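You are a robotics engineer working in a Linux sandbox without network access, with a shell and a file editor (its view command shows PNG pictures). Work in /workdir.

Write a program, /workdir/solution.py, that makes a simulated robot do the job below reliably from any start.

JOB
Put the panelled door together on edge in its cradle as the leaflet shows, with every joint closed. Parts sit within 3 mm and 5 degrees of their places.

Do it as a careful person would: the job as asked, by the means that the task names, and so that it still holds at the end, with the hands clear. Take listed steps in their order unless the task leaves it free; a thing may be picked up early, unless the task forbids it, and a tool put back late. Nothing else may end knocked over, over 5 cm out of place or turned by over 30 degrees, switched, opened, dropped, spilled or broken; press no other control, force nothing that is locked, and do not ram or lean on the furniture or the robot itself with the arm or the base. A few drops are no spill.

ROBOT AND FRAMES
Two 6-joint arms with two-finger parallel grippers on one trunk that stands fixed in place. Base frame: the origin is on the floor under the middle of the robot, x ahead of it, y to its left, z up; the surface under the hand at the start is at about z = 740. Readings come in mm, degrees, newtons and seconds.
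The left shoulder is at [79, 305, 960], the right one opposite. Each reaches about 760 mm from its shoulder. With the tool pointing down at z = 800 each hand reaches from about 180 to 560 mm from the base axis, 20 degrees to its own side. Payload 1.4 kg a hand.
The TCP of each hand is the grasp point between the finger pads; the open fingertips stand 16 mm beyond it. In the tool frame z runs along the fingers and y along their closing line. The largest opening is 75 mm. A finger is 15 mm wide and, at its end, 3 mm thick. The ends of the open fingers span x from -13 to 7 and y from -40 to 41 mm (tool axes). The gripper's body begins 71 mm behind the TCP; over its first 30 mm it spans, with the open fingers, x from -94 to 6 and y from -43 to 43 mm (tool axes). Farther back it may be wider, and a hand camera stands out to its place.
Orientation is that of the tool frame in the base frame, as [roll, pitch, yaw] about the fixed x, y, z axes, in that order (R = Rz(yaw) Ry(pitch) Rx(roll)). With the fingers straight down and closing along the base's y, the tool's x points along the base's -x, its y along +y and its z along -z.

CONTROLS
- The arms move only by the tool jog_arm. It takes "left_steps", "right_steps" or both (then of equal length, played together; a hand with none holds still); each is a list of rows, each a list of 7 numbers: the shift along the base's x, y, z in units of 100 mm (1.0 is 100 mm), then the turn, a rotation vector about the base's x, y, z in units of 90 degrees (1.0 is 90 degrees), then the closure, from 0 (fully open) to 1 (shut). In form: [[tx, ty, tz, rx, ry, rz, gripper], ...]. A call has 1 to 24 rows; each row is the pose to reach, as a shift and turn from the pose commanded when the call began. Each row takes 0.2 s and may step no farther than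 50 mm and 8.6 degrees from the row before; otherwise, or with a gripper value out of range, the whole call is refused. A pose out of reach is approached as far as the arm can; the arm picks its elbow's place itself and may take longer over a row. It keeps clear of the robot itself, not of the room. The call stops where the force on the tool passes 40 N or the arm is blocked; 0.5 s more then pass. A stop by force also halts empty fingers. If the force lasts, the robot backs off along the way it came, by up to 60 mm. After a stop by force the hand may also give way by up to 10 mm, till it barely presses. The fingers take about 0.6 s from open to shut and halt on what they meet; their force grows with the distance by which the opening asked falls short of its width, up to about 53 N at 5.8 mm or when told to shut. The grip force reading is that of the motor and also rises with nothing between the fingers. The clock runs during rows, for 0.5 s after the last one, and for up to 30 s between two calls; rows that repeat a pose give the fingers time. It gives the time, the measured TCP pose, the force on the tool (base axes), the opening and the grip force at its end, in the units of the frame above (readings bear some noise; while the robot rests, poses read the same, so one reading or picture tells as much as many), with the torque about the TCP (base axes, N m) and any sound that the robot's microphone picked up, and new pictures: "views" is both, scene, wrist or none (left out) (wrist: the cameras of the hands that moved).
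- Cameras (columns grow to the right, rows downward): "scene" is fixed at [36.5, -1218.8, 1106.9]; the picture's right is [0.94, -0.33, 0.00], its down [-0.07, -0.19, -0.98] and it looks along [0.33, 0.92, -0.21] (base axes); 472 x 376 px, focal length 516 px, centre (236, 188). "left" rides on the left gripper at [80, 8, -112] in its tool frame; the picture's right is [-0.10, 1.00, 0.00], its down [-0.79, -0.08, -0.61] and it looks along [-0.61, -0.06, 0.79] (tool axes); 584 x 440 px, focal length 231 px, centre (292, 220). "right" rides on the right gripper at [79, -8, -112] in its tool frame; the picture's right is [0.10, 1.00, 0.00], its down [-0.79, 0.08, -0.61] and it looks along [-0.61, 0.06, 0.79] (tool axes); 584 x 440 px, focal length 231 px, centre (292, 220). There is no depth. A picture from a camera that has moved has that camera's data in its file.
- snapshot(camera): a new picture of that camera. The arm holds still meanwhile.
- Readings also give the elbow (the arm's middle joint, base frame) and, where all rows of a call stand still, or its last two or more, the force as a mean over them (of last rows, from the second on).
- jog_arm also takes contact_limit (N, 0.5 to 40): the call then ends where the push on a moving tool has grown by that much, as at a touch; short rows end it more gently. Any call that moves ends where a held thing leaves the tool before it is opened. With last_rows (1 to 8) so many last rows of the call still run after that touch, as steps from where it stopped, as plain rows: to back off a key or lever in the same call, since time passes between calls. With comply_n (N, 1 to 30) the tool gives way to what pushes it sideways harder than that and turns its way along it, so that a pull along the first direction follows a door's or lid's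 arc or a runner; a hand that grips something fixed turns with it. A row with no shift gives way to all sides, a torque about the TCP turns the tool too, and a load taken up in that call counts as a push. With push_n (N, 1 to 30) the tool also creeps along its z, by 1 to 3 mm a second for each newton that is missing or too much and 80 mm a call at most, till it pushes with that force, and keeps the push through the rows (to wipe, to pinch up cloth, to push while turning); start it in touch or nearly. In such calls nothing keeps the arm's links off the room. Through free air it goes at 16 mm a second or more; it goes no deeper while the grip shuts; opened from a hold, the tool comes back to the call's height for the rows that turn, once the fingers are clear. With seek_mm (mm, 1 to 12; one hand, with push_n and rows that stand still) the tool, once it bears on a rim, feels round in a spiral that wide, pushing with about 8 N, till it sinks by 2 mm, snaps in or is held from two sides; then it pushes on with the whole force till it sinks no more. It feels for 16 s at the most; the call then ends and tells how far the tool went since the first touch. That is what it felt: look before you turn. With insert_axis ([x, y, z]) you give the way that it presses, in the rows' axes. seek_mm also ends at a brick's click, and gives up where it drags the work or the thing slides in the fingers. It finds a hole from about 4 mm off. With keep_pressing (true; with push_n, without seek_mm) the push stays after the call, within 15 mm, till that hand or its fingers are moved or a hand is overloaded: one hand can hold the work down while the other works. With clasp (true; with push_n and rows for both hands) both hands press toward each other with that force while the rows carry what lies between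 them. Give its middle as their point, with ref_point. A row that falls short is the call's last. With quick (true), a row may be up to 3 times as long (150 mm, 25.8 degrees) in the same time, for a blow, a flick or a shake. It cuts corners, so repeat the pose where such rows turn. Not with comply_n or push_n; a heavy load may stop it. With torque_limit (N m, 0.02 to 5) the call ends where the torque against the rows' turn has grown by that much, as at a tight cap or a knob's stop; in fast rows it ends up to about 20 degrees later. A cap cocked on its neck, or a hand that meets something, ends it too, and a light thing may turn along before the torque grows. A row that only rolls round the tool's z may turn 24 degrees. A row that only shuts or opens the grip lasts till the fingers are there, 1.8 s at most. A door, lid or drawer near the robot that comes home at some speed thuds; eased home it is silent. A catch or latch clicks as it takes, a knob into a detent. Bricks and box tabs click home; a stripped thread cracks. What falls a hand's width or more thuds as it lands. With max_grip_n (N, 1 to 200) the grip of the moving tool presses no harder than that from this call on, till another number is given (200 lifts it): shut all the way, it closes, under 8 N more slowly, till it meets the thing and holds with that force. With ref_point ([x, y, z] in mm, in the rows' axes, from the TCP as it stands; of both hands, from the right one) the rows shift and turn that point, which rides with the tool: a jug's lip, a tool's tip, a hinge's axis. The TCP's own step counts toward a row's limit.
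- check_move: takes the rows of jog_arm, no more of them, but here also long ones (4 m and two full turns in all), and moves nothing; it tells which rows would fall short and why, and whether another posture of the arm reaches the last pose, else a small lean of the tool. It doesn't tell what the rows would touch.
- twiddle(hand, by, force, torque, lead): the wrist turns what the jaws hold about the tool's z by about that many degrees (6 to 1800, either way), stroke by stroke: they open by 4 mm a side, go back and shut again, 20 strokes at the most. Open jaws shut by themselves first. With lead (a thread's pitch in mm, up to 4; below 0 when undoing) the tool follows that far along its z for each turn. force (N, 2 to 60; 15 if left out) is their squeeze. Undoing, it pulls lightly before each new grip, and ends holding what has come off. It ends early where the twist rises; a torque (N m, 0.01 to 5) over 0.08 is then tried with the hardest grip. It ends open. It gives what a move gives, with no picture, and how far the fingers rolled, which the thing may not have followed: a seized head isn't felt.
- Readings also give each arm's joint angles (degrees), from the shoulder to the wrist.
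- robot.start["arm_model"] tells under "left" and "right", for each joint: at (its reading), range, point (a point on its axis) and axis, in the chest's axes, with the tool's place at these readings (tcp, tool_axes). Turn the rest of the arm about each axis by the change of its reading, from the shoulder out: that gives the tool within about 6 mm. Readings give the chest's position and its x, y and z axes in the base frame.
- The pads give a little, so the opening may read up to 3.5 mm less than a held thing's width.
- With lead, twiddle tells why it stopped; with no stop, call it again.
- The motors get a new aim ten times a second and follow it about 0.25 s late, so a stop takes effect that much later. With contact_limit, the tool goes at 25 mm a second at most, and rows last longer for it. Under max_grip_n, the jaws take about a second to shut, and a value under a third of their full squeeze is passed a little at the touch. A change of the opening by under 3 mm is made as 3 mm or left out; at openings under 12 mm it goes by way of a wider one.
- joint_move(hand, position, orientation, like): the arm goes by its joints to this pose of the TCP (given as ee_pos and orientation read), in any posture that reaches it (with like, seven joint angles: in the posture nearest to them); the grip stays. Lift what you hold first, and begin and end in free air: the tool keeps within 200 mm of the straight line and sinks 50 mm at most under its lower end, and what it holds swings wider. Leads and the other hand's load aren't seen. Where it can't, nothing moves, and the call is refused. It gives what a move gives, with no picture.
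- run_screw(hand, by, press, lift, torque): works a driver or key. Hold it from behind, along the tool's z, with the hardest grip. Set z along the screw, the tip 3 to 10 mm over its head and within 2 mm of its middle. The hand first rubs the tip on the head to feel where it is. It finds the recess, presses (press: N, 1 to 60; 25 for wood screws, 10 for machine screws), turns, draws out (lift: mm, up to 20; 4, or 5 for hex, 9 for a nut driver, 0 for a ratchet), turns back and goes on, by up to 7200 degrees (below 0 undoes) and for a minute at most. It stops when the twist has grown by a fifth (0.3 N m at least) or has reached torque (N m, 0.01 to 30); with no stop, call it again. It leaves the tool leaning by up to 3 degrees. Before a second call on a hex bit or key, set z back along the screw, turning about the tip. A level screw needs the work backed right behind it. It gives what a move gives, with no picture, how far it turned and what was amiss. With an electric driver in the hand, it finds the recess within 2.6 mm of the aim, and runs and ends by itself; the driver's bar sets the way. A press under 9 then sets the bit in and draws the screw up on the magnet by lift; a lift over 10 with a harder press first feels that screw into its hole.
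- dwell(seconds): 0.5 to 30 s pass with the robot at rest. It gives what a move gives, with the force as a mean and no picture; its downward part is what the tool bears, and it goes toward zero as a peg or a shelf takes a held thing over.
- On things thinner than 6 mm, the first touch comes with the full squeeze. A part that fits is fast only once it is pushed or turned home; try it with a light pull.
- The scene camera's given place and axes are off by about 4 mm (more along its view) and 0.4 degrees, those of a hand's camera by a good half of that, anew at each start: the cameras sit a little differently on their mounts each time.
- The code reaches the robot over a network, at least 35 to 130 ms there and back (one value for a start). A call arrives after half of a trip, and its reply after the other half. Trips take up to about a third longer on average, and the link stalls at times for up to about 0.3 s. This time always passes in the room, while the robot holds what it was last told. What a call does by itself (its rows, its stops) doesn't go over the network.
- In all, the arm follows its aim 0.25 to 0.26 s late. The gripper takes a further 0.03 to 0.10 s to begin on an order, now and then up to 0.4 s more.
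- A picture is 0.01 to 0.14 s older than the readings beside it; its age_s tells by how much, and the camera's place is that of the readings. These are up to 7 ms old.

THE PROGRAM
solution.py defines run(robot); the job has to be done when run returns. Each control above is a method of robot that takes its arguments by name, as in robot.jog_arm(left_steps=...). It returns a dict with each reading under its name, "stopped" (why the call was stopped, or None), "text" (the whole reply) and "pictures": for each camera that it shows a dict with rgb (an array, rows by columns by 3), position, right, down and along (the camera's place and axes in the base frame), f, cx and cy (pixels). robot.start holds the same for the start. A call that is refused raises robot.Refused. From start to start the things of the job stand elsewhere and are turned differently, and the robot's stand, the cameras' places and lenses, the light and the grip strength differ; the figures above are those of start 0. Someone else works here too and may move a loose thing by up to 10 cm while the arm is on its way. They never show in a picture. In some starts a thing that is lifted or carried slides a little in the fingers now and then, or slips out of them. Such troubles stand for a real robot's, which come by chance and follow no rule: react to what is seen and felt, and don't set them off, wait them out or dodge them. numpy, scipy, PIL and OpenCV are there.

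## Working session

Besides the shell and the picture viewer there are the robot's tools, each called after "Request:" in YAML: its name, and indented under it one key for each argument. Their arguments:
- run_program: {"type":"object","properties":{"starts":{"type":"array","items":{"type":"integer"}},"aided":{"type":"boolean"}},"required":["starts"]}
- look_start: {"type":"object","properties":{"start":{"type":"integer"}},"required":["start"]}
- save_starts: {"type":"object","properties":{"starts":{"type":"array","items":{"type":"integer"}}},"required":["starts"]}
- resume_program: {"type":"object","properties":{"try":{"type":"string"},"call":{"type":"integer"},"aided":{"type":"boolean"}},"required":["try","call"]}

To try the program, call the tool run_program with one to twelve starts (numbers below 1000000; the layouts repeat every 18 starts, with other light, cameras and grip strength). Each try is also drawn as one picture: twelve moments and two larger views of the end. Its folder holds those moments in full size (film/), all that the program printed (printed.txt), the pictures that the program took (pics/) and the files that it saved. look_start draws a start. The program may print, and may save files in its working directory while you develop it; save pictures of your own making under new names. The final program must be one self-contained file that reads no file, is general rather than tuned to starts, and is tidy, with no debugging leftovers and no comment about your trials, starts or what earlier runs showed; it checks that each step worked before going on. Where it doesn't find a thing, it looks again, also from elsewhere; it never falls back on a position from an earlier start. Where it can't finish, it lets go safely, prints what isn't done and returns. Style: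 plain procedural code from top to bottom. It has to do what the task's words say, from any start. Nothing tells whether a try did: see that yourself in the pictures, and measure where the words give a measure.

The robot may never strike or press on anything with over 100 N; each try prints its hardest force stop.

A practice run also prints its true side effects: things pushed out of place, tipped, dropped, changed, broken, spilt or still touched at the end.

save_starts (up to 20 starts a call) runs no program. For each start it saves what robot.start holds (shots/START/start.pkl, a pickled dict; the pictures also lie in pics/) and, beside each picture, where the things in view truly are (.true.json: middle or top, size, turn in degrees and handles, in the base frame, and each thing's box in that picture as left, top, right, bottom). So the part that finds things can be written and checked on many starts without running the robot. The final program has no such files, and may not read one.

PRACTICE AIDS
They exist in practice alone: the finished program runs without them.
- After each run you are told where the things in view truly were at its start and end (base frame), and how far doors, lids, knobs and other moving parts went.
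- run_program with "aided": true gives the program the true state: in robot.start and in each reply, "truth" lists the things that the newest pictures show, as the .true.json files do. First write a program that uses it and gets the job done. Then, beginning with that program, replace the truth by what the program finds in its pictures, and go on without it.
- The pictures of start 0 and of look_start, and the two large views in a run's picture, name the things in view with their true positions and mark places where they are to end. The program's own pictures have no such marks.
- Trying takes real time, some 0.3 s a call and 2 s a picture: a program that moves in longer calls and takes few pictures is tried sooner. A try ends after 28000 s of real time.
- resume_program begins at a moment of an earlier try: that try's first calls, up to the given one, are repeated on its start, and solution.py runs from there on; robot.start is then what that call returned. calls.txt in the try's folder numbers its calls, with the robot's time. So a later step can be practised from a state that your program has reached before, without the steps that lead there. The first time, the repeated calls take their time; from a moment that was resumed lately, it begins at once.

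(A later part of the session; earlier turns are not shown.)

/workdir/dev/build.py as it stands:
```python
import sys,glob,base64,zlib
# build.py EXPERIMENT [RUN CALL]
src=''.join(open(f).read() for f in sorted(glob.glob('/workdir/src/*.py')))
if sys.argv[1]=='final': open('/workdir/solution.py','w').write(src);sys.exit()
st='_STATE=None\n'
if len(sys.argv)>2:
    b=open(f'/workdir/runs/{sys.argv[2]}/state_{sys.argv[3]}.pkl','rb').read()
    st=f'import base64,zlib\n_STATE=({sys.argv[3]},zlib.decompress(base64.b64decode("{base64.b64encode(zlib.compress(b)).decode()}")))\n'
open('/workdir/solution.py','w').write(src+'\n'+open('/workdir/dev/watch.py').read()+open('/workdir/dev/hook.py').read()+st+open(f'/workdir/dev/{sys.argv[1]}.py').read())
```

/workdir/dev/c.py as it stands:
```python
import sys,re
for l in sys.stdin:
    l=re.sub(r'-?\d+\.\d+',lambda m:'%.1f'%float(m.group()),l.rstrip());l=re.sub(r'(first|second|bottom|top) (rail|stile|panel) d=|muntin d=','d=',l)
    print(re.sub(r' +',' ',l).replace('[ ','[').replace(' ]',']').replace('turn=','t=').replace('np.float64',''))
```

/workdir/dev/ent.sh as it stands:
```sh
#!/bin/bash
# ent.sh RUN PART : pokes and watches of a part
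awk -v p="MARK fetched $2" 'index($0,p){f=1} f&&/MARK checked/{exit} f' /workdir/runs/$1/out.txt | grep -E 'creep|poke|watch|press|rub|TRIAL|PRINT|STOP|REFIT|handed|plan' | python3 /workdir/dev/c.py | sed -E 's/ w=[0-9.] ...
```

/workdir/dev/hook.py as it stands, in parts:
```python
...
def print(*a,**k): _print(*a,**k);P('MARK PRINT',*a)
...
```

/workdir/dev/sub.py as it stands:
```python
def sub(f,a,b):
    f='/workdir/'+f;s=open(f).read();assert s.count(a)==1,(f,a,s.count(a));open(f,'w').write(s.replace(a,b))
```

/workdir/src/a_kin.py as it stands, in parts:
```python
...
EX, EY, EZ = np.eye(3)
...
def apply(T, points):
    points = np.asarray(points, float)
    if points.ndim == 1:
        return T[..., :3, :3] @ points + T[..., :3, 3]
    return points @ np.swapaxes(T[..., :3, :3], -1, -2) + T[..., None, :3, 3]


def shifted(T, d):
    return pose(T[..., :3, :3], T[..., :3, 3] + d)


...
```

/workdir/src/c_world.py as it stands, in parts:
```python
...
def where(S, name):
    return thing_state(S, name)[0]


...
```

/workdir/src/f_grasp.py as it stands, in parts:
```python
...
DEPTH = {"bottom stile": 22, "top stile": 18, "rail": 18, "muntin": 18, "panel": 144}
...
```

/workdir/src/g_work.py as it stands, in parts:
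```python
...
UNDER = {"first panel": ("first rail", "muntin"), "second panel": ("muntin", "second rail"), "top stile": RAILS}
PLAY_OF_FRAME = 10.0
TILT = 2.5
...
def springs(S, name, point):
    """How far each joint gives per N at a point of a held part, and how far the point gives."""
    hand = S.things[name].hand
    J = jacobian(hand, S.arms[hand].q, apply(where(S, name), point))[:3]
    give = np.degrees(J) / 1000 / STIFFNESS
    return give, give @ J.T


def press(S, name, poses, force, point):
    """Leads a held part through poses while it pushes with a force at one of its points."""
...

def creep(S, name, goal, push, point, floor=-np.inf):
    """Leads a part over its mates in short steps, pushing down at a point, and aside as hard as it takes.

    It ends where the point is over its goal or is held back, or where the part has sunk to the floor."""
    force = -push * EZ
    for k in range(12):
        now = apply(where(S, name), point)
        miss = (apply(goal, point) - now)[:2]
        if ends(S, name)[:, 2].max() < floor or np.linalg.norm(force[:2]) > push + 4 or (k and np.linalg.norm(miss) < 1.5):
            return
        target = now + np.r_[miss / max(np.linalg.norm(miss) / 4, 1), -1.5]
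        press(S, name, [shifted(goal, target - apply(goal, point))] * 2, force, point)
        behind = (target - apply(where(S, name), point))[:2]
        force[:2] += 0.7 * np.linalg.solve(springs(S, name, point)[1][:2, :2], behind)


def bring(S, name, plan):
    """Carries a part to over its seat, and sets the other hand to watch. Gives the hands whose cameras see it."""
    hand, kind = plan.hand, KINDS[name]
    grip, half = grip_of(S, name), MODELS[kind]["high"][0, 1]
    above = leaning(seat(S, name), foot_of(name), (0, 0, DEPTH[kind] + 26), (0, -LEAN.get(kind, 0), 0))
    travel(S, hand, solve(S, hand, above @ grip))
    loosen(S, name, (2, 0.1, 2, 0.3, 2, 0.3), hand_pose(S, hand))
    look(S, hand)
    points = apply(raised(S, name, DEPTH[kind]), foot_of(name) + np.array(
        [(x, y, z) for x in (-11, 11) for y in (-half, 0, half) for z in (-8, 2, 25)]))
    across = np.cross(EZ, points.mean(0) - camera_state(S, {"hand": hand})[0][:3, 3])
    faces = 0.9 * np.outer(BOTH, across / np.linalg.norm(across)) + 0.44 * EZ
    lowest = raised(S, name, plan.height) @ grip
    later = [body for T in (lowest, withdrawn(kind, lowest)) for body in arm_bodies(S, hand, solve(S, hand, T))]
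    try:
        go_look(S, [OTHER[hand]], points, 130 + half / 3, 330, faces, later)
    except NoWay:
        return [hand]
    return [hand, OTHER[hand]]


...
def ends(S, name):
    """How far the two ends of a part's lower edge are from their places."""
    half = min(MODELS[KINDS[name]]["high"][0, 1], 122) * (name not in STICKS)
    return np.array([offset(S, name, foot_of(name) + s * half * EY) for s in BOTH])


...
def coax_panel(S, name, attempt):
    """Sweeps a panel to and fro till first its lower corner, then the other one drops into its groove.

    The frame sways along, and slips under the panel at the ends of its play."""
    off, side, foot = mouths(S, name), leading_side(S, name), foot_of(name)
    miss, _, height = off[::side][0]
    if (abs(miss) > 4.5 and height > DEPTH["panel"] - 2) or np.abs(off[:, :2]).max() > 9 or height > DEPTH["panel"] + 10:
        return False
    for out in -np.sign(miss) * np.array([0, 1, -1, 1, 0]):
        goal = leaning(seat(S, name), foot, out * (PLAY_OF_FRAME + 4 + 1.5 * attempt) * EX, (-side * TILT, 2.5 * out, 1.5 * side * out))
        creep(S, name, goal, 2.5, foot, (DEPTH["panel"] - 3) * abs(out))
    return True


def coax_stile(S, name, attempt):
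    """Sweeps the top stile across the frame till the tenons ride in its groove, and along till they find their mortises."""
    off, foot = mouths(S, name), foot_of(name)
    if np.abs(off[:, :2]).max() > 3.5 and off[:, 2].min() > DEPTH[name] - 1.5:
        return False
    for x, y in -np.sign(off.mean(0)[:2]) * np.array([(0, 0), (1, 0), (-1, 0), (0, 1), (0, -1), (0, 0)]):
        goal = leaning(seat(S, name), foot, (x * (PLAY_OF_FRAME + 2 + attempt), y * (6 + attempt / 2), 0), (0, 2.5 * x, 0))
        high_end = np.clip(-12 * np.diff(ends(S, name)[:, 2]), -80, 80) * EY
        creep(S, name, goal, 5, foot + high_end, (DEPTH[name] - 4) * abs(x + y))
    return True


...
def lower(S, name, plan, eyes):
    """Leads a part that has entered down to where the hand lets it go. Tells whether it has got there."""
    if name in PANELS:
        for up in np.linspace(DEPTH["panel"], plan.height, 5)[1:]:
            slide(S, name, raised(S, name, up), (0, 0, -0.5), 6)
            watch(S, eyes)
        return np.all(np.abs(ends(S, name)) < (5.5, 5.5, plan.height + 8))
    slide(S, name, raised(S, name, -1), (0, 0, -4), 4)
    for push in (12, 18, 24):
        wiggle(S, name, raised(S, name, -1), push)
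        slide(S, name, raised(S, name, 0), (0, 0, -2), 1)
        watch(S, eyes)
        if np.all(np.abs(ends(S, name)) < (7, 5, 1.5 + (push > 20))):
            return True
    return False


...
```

```bash
cd /workdir; dev/ent.sh 037_start111 "first panel" | cut -c1-210 | head -24; echo ...; grep -E 'MARK|plan' runs/037_start111/out.txt | sed -n '16,60p' | cut -c1-120
```

```text
[249] poke [0. 0. 0. -2.5 0. 0.]  d=0.8 0.2 146.3 t=-2.1 -0.4 -0.4 F=8 3 4 m -0.3,1.0,148.2 | 0.6,0.6,144.4 tips 0.6,-0.4 0.7,-0.7 0.0,-0.4
[256] creep to -0,-0: [-0,-0>-2,-0|2,-2] [0,0>-1,1|2,-3] [0,-0>-2,1|2,-2] [0,-0>-2,1|2,-3] [0,-0>0,0|2,-2]
[268] creep to 14,-0: [-0,-0>2,-1|2,-2] [0,0>2,-2|2,-2] [0,0>2,-2|2,-2] [0,0>6,-2|2,-2] [1,0>11,-2|2,-1] [0,1>12,-2|2,-1] [1,1>14,-2|1,-2] [1,1>15,-2|2,-2] [1,1>15,-2|2,-2] [1,1>15,-1|2,-2] [1,2>14,-1|1,-3] [0,
[277] creep to -14,-0: [-0,-0>8,-5|-2,-6] [0,0>5,-5|-1,-6] [0,1>5,-4|-1,-6] [-0,1>4,-4|-1,-6] [-0,1>3,-4|-1,-6] [-0,1>2,-5|-1,-6] [-0,1>0,-5|-1,-6] [-1,1>-1,-5|-1,-5] [-1,1>-9,-3|-7,-10]
[285] creep to -0,-0: [-0,-0>-6,-5|-8,-12] [0,0>-3,-5|-11,-15] [0,1>-2,-5|-12,-15] [0,1>-2,-4|-13,-16] [0,1>-1,-4|-14,-17] [0,2>-0,-3|-15,-19] [0,2>-1,-2|-14,-18] [0,2>1,-0|-13,-18]
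 d=0.4 3.5 128.4 t=5.1 -0.4 -0.8 F=-4 -2 -1 m -0.2,1.7,132.8 | -0.2,3.9,123.9 tips 1.3,1.6 -0.0,-0.2 -0.0,-0.2
[287] TRIAL first panel True
[288] press [0. 0. -0.5]  d=1.0 -2.9 119.8 t=0.6 -0.6 -0.3 F=-8 -3 -5 m 0.6,-2.1,120.4 | 2.3,-3.2,119.3 tips 0.7,-0.7 -1.6,0.4 -0.3,0.2
[291] press [0. 0. -0.5]  d=0.6 -1.8 90.1 t=0.5 -0.4 -0.1 F=1 -0 1 m 0.2,-1.3,90.5 | -0.4,0.2,89.6 tips 0.6,-0.4 0.9,-1.9 -0.1,-0.5
[294] press [0. 0. -0.5]  d=0.3 -1.2 63.1 t=0.7 -0.3 -0.2 F=1 -1 2 m 0.1,-0.7,63.7 | 1.2,0.0,62.6 tips 0.3,-0.5 -1.1,-1.2 -0.5,-0.5
[297] press [0. 0. -0.5]  d=-0.3 0.7 34.9 t=1.1 -0.5 -0.2 F=1 -0 2 m 0.9,1.0,35.9 | 2.1,1.3,34.0 tips -1.1,-0.4 -2.5,-0.6 -1.1,-0.4
[300] press [0. 0. 0.]  d=0.6 -0.1 163.1 t=0.6 -0.9 0.1 F=-9 -4 -6 m 0.5,-0.1,163.7 | 0.6,-0.1,162.6 tips 0.0,0.0 0.0,0.0 0.0,0.0
[301] poke [0. 0. 0. -2.5 0. 0.]  d=2.4 1.6 146.0 t=-1.4 -0.5 -0.1 F=8 4 5 m 3.1,1.3,144.8 | 1.6,2.1,147.2 tips -0.6,0.2 0.6,-0.5 0.2,-0.3
[310] creep to 0,-0: [-0,-0>-1,-1|0,4] [0,0>-4,-5|-0,5] [0,1>-1,-1|-0,4] [0,1>-2,-1|-0,4] [0,1>-2,-1|-0,4] [0,1>-2,-1|-0,4] [0,1>-0,-1|0,5]
[311] creep to -14,-0: [-0,-0>-8,-10|-17,-10]
[320] creep to 0,-0: [-0,-0>-7,-11|-18,-12] [0,0>-6,-12|-22,-16] [0,1>-5,-12|-23,-18] [0,1>-6,-12|-25,-19] [0,1>-3,-9|-25,-21] [0,1>-3,-8|-29,-24] [0,2>-1,-4|-27,-23] [0,2>-0,-2|-28,-24] [0,2>-0,-1|-28,-24]
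[322] REFIT first panel 0.3>0.6 [0.4 0.7 0.4] [1.9 0. 0.2]
 d=-1.3 4.7 117.5 t=1.5 -0.0 0.4 F=-8 -5 -5 m -2.8,3.3,118.8 | -2.7,5.6,116.2 tips 1.2,1.5 1.8,-0.9 0.3,-0.2
[322] TRIAL first panel True
[323] press [0. 0. -0.5]  d=1.1 0.6 114.9 t=0.4 -1.0 0.4 F=-4 -2 -3 m -0.0,1.2,115.2 | 1.1,1.1,114.5 tips 0.8,-0.6 0.3,-0.5 0.3,-0.3
[326] press [0. 0. -0.5]  d=-0.2 -0.2 85.7 t=0.0 -0.3 0.0 F=3 1 2 m -0.1,0.0,85.8 | -0.7,0.7,85.7 tips -0.2,-0.2 0.4,-0.9 -0.3,-0.3
[329] press [0. 0. -0.5]  d=-0.6 -0.1 55.1 t=0.2 -0.2 -0.1 F=3 1 1 m 0.1,-0.0,55.3 | 1.3,0.4,55.0 tips -0.6,-0.1 -1.9,-0.5 -0.9,-0.3
[332] press [0. 0. -0.5]  d=-0.4 0.2 33.8 t=0.4 -0.6 -0.3 F=1 -0 2 m 1.3,0.2,34.2 | 2.3,0.3,33.4 tips -1.4,0.1 -2.9,-0.1 -1.2,-0.0
[335] press [0. 0. 0.]  d=0.3 -1.8 162.6 t=0.3 -1.0 -0.1 F=-9 -3 -6 m 0.4,-1.8,162.8 | 0.2,-1.8,162.3 tips 0.0,0.0 0.0,0.0 0.0,0.0
...
[198] MARK fetched muntin t=374.4 cpu=32 real=286 checks=125
[220] MARK checked 4 -0.3/-0.3 t=417.1 cpu=36 real=328 checks=137
[223] MARK sorted t=429.3 cpu=36 real=332 checks=140
[223] plan first panel r c3.6 p20,66 dir90/70 h24
[243] MARK freed True [ 658.83 -341.6   739.95] [-22.3   -3.91 115.76]
[244] MARK fetched first panel t=480.0 cpu=41 real=363 checks=155
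[412] MARK PRINT Trying again: the first panel doesn't go in.
[420] plan first panel rl c6.4 p-10,52 dir-90/60 h12
[420] MARK fetched first panel t=697.5 cpu=52 real=562 checks=282
[438] MARK handed t=745.2 cpu=56 real=593 checks=293
[843] MARK PRINT Trying again: the first panel doesn't go in.
[851] plan first panel l c5.2 p-10,53 dir-91/84 h48
[851] MARK fetched first panel t=1215.9 cpu=71 real=955 checks=647
[901] MARK checked 5 0.9/0.9 t=1277.0 cpu=74 real=998 checks=681
[904] MARK sorted t=1289.3 cpu=74 real=1001 checks=684
[904] plan second panel r c7.5 p0,52 dir90/80 h36
[923] MARK freed True [ 657.12 -340.84  739.84] [ 19.9    0.23 113.83]
[924] MARK fetched second panel t=1350.2 cpu=89 real=1039 checks=698
[984] MARK checked 6 -0.2/-0.1 t=1423.3 cpu=92 real=1094 checks=742
[988] MARK sorted t=1437.0 cpu=92 real=1099 checks=746
[988] plan top stile l c3.3 p18,3 dir-90/50 h0
[999] MARK fetched top stile t=1454.7 cpu=94 real=1110 checks=752
    put_in(S, name, plan)
    if mate(S, name, eyes) and lower(S, name, plan, eyes):
[1686] MARK PRINT EXC _Timeout()
[1686] MARK end t=2226.6 cpu=116 real=2000 checks=1400
```

```bash
cd /workdir; dev/ent.sh 037_start111 "top stile" | cut -c1-230 | head -16; echo; dev/ent.sh 037_start109 "first panel" | cut -c1-230 | head -12
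```

```text
[1004] REFIT top stile 0.4>0.6 [-0.8 0.8 -0.1] [0.2 -2.2 -1.]
[1005] poke [0. 0. 0. -0. 0. 0.]  d=-0.7 -1.2 19.6 t=-0.2 -1.0 -0.4 F=6 -3 3 m -2.3,-1.5,19.2 | -2.9,-1.3,20.0 tips 2.3,0.3 1.7,0.2 1.5,0.1
[1010] creep to -0,-0: [-0,-0>-2,-0|-0,-1] [0,-0>-2,0|-0,-1] [0,-0>-0,0|-1,-1]
[1017] creep to 12,-0: [-0,-0>4,0|-0,-0] [-0,0>5,0|-0,-0] [0,-0>8,-0|-1,-0] [0,-0>10,-0|-0,0] [1,-0>10,-0|-0,-0] [1,-0>10,-0|-0,-0] [1,-0>11,-0|-0,-0]
[1027] creep to -12,0: [-0,-0>10,2|-2,-0] [-0,-0>9,1|-2,-0] [-1,-0>5,1|-2,-1] [-1,-0>-0,1|-2,-1] [-0,-0>-1,1|-2,-0] [-1,-0>-3,1|-2,-0] [-1,-0>-3,1|-2,-0] [-1,-0>-6,1|-2,-0] [-1,-0>-10,1|-2,-0] [-1,-0>-11,1|-2,-0]
[1032] creep to -0,6: [-0,-0>-10,0|-1,0] [0,0>-6,1|-1,-0] [0,0>-4,2|-1,0] [0,1>-1,4|-1,1] [0,1>-0,5|-1,-0]
[1040] creep to -0,-6: [-0,-0>0,3|-1,-0] [-0,-0>0,2|-1,-0] [0,-1>0,1|-1,0] [0,-1>-1,-0|-1,0] [0,-2>0,-2|-1,1] [0,-2>0,-3|-1,1] [0,-2>0,-4|-1,1] [0,-3>-0,-5|-1,1]
[1042] creep to -0,-0: [-0,-0>-1,-5|-2,-1] [0,0>-1,-1|-2,-1]
 d=-0.3 -1.1 18.3 t=0.4 -0.5 -0.1 F=6 -4 8 m 0.1,-2.7,19.1 | -2.1,0.3,17.4 tips -0.2,1.6 1.1,-0.3 1.6,-1.4
[1046] creep to 0,-0: [-0,-0>0,-2|-1,-1] [-0,0>1,-1|-1,-1]
[1052] creep to 13,-0: [-0,-0>2,-2|-0,-1] [0,0>1,-2|-0,-1] [1,0>2,-1|-0,-0] [1,0>5,-1|0,0] [1,0>10,-1|0,1] [1,0>13,-1|-0,0]
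[1064] creep to -13,-0: [-0,-0>10,-0|-2,0] [-0,-0>8,-1|-2,0] [-0,0>6,-1|-2,0] [-1,0>1,-1|-2,-1] [-0,0>0,-1|-2,0] [-1,0>-0,-1|-2,0] [-1,0>-1,-1|-2,0] [-1,0>-2,-0|-2,-0] [-2,0>-5,-0|-2,-0] [-2,0>-10,-0|-2,0] [-2,0>-11,-0|-2,1] [-2,0
[1072] creep to 0,6: [-0,-0>-11,-0|-0,-0] [0,0>-8,1|-0,-0] [0,0>-2,2|-0,0] [-0,1>-1,3|-0,-0] [-0,1>-1,4|-1,-1] [0,1>-1,5|-1,-1] [0,1>-1,5|-1,-1] [0,2>-0,5|-1,-1]
[1080] creep to 0,-7: [-0,-0>1,5|-0,0] [-0,-0>1,2|-0,0] [-0,-1>1,1|-0,1] [-0,-1>0,-0|-0,0] [0,-1>0,-4|-1,1] [0,-2>-0,-4|-1,1] [0,-2>0,-5|-0,1] [0,-2>1,-5|-0,1]
[1082] creep to 0,-0: [-0,-0>-0,-4|-1,-0] [-0,0>1,-1|-1,-1]
 d=0.5 -1.1 17.9 t=0.3 -0.6 0.0 F=6 -4 6 m 0.1,-1.8,18.6 | -0.9,0.1,17.1 tips 0.3,0.7 2.3,-0.2 1.5,-1.2

[278] poke [0. 0. 0. -2.5 0. 0.]  d=0.7 4.4 145.6 t=-1.6 -0.3 -0.1 F=5 5 4 m 0.9,4.8,144.1 | -0.1,5.4,147.0 tips -0.1,-0.4 0.8,-0.9 -0.1,-0.4
[287] creep to -0,-0: [-0,-0>1,2|-1,3] [-0,-0>-2,0|-1,3] [0,-0>-2,0|-1,3] [0,-0>-1,-0|-2,3] [0,-0>4,3|-0,3] [0,-0>4,3|0,3] [-0,-1>-0,1|-1,3]
[299] creep to -14,-0: [-0,-0>-3,1|-1,2] [-0,-0>-4,3|-1,2] [-0,-0>-5,3|-1,2] [-0,-0>-5,3|-1,2] [-1,-0>-6,2|-1,3] [-1,-0>-9,2|-1,3] [-1,-0>-10,2|-1,3] [-1,-0>-10,2|-1,3] [-1,-1>-11,2|-1,2] [-1,-1>-11,2|-1,2] [-1,-1>-12,2|-1,2] [-1,
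[311] creep to 14,-0: [-0,-0>-9,-0|-1,3] [0,0>-7,-1|-1,3] [0,0>-6,-1|-1,3] [0,0>-5,-1|-1,3] [0,0>-4,-1|-1,3] [1,0>-1,-1|-1,3] [1,0>6,-2|-6,-1] [0,0>8,-2|-5,-1] [1,0>11,-1|-5,-1] [1,0>12,-1|-6,-1] [1,1>13,-1|-6,-1] [1,1>13,-1|-6,-1
[312] creep to -14,-0: [-0,-0>8,2|-8,-4]
[317] creep to -0,-0: [-0,-0>3,2|-9,-4] [0,-0>4,4|-9,-5] [-0,-0>4,4|-9,-5] [-0,-1>2,1|-9,-5] [-0,-1>1,1|-9,-5]
 d=3.0 -6.6 140.5 t=-5.1 -0.4 0.4 F=5 5 4 m 2.5,-6.2,136.1 | 6.1,-5.4,145.0 tips 0.1,-0.6 -2.8,-1.0 -1.8,-0.5
[331] creep to -0,-0: [-0,-0>5,-1|-6,-2] [-0,-0>4,-1|-7,-3] [-0,-0>3,0|-7,-3] [-0,-0>2,1|-7,-3] [-1,-0>2,0|-8,-3] [-1,-0>2,2|-8,-5] [-1,-0>2,3|-8,-4] [-1,-1>1,3|-8,-4] [-1,-1>1,2|-8,-5] [-1,-1>1,2|-8,-5] [-1,-1>1,2|-9,-5] [-1,-1>1
[343] creep to -0,-0: [-0,-0>1,2|-9,-5] [-0,-0>2,3|-9,-5] [-0,-0>3,3|-9,-5] [-0,-1>3,3|-9,-5] [-0,-1>3,3|-9,-5] [-0,-1>3,3|-9,-5] [-1,-1>3,3|-9,-6] [-1,-2>3,3|-9,-5] [-1,-2>2,2|-9,-6] [-1,-2>2,2|-9,-6] [-1,-2>2,2|-9,-6] [-1,-2>2,1
 d=2.8 -6.6 140.1 t=-5.4 -0.4 0.2 F=2 5 5 m 2.9,-6.2,135.4 | 6.5,-1.6,144.8 tips -0.2,-0.6 -3.5,-4.8 -1.9,-0.4
[349] creep to -0,0: [-0,-0>4,-0|-7,-3] [-0,-0>4,-0|-7,-3] [-0,-0>2,-0|-7,-3] [-0,-0>1,-0|-7,-3]
[350] creep to -17,-0: [-0,-0>2,1|-8,-4]
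```

```bash
cd /workdir; cat > /tmp/e.py <<'EOF'
exec(open('dev/sub.py').read())
f='src/g_work.py'
s=open(f).read()
a=s.index('def creep');b=s.index('def bring')
s=s[:a]+'''def creep(S, name, goal, push, point, floor=-np.inf):
    """Leads a part over its mates in short steps, pushing down at a point, and onward as hard as it takes.

    It ends where the point is level with its goal or is held back, or where the part has sunk to the floor."""
    way = (apply(goal, point) - apply(where(S, name), point)) * (1, 1, 0)
    way, onward = way / np.linalg.norm(way), 0.6 * (np.linalg.norm(way) > 6)
    for k in range(16):
        now = apply(where(S, name), point)
        miss = (apply(goal, point) - now) * (1, 1, 0)
        if ends(S, name)[:, 2].max() < floor or onward > push + 3 or (k and miss @ way < 1.5):
            return
        target = now + miss / max(np.linalg.norm(miss) / 4, 1) - 1.5 * EZ
        press(S, name, [shifted(goal, target - apply(goal, point))] * 2, onward * way - push * EZ, point)
        onward += (target - apply(where(S, name), point)) @ way / (way @ springs(S, name, point)[1] @ way)


'''+s[b:]
open(f,'w').write(s)
sub(f,'PLAY_OF_FRAME = 10.0','PLAY_OF_FRAME = 12.0')
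sub(f,'(PLAY_OF_FRAME + 4 + 1.5 * attempt)','(PLAY_OF_FRAME + 4.5 + 1.5 * attempt)')
sub(f,'creep(S, name, goal, 2.5, foot, (DEPTH["panel"] - 3) * abs(out))','creep(S, name, goal, 2, foot, (DEPTH["panel"] - 5) * abs(out))')
sub(f,'(x * (PLAY_OF_FRAME + 2 + attempt), y * (6 + attempt / 2), 0)','(x * (PLAY_OF_FRAME + 2.5 + attempt), y * (9 + attempt), 0)')
sub(f,'''< (5.5, 5.5, plan.height + 8))''','''< (6, 6, 76))''')
EOF
python3 /tmp/e.py; python3 dev/build.py ex11; timeout 550 python3 dev/mock2.py 4 | tail -3; python3 - <<'EOF'
import sys;sys.path.insert(0,'/workdir/dev')
from PIL import Image
import glob
ims=[]
for s in (110,114,119):
    f=sorted(glob.glob(f'/workdir/runs/037_start{s}/film/*'));print([x.split('/')[-1] for x in f][-4:],Image.open(f[-1]).size)
EOF
```

```text
The door is together.
['08_233s.png', '09_292s.png', '10_343s.png', '11_410s.png'] (640, 400)
['08_808s.png', '09_945s.png', '10_1164s.png', '11_1355s.png'] (640, 400)
['08_774s.png', '09_954s.png', '10_1116s.png', '11_1321s.png'] (640, 400)
```

```bash
cd /workdir; grep -A14 'has slipped' runs/037_start114/out.txt | grep look | cut -c1-120 | head -8;  grep -A14 'muntin has slipped' runs/037_start119/out.txt | grep look | cut -c1-120 | head -8; grep -A14 'has slipped' runs/037_start110/out.txt | grep look | cut -c1-120 | head -8; cat shots/0/pics/*left.true.json 2>/dev/null | head -c 1200; ls shots/0 shots/0/pics
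```

```text
[130] look left cradle:190/0.76 holder:33/0.59 firnel:15/0.60 secnel:18/0.64 muntin:4/0.93 firail:15/0.48 secail:56/0.75
[136] look right firail:39/0.82 
[139] look left cradle:167/0.71 topile:91/0.96 
[141] look left cradle:130/0.79 topile:107/0.86 holder:62/0.62 firnel:13/0.63 secnel:22/0.63 
[143] look left cradle:177/0.72 topile:122/0.94 holder:27/0.70 secnel:36/0.64 
[146] look left cradle:218/0.78 topile:68/0.74 holder:38/0.74 firnel:20/0.63 secnel:28/0.56 
[148] look left cradle:242/0.81 topile:111/0.87 holder:50/0.75 firnel:51/0.60 secnel:42/0.56 muntin:12/0.72 secail:10/0.
[150] look left cradle:218/0.82 topile:55/0.90 holder:48/0.82 firnel:51/0.53 secnel:42/0.52 muntin:133/0.75 firail:27/0.
[223] look left topile:107/0.94 
[227] look right firail:213/0.55 secail:212/0.59 
[232] look right cradle:196/0.69 botile:214/0.54 firail:120/0.63 secail:64/0.67 holder:1/1.07 
[235] look right cradle:92/0.77 topile:17/0.69 botile:200/0.52 firail:77/0.55 
[237] look right cradle:166/0.68 topile:12/0.60 botile:172/0.53 firail:14/0.30 secail:30/0.54 
[239] look right cradle:154/0.58 topile:17/0.88 botile:162/0.41 firail:222/0.66 
[243] look left cradle:90/0.81 topile:62/0.87 botile:63/0.58 firail:68/0.55 
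[245] look left cradle:117/0.70 topile:99/0.80 botile:115/0.56 firail:64/0.57 secail:4/0.72 holder:9/0.88 
[179] look left cradle:64/0.64 topile:75/1.09 
[184] look right cradle:137/0.84 topile:32/0.76 botile:87/0.78 holder:52/0.72 firnel:9/0.73 firail:112/0.65 muntin:221/0
[188] look right cradle:117/0.82 botile:17/0.60 holder:69/0.62 firnel:15/0.43 secnel:29/0.82 muntin:149/0.91 
[191] look left cradle:136/0.74 botile:149/0.65 firail:32/0.69 muntin:17/0.63 
[193] look right cradle:51/0.81 botile:21/0.64 holder:105/0.57 firnel:108/0.55 secnel:88/0.48 muntin:144/0.55 
[195] look right cradle:53/0.79 topile:24/0.62 botile:22/0.59 holder:142/0.74 firnel:125/0.74 secnel:98/0.59 firail:31/0
[199] look left cradle:125/0.74 botile:147/0.66 holder:9/0.59 firail:30/0.70 muntin:20/0.67 
{"time_s": 0.0, "things": [{"name": "ash stile", "centre": [597.0, 9.0, 758.0], "size": [280.0, 20.0, 36.0], "yaw": -73.0, "tilt": 0, "foot_top_z": [740.0, 776.0], "box": [91, 279, 148, 313]}, {"name": "ash stile", "centre": [494.0, 339.0, 758.0], "size": [280.0, 20.0, 36.0], "yaw": 25.0, "tilt": 180, "foot_top_z": [740.0, 776.0], "box": [230, 172, 330, 294]}, {"name": "ash rail", "centre": [347.0, -213.0, 750.0], "size": [36.0, 20.0, 174.0], "yaw": -106.0, "tilt": 90, "foot_top_z": [740.0, 760.0]}, {"name": "ash rail", "centre": [339.0, -420.0, 750.0], "size": [36.0, 20.0, 174.0], "yaw": -97.0, "tilt": 90, "foot_top_z": [740.0, 760.0]}, {"name": "ash muntin", "centre": [338.0, -339.0, 750.0], "size": [32.0, 20.0, 174.0], "yaw": -79.0, "tilt": 90, "foot_top_z": [740.0, 760.0]}, {"name": "walnut panel", "centre": [544.0, -334.0, 823.0], "size": [100.0, 11.0, 150.0], "yaw": -123.0, "tilt": 0, "foot_top_z": [748.0, 898.0], "box": [0, 288, 12, 301]}, {"name": "walnut panel", "centre": [588.0, -363.0,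 823.0], "size": [100.0, 11.0, 150.0], "yaw": -123.0, "tilt": 0, "foot_top_z": [748.0, 898.0], "box": [0, 301, 16, 318]}, {"name": "model drawer", "centre": [326.0, 595.0, 760.0], "size": [shots/0:
pics
start.pkl

shots/0/pics:
000_left.json
000_left.png
000_left.true.json
000_right.json
000_right.png
000_right.true.json
000_scene.json
000_scene.png
000_scene.true.json
```

```bash
cd /workdir; python3 dev/pv.py 037_start114 130,141 2 1; cp dev/s.png /tmp/a.png; python3 dev/pv.py 037_start119 235,239 2 1; cp dev/s.png /tmp/b.png;  python3 dev/pv.py 037_start110 184,193 2 1; python3 - <<'EOF'
from PIL import Image
ims=[Image.open(f) for f in ('/tmp/a.png','/tmp/b.png','/workdir/dev/s.png')]
W=Image.new('RGB',(ims[0].width,sum(i.height for i in ims)));y=0
for i in ims: W.paste(i,(0,y));y+=i.height
W.save('/workdir/dev/s.png')
EOF
```

```text
(no output)
```

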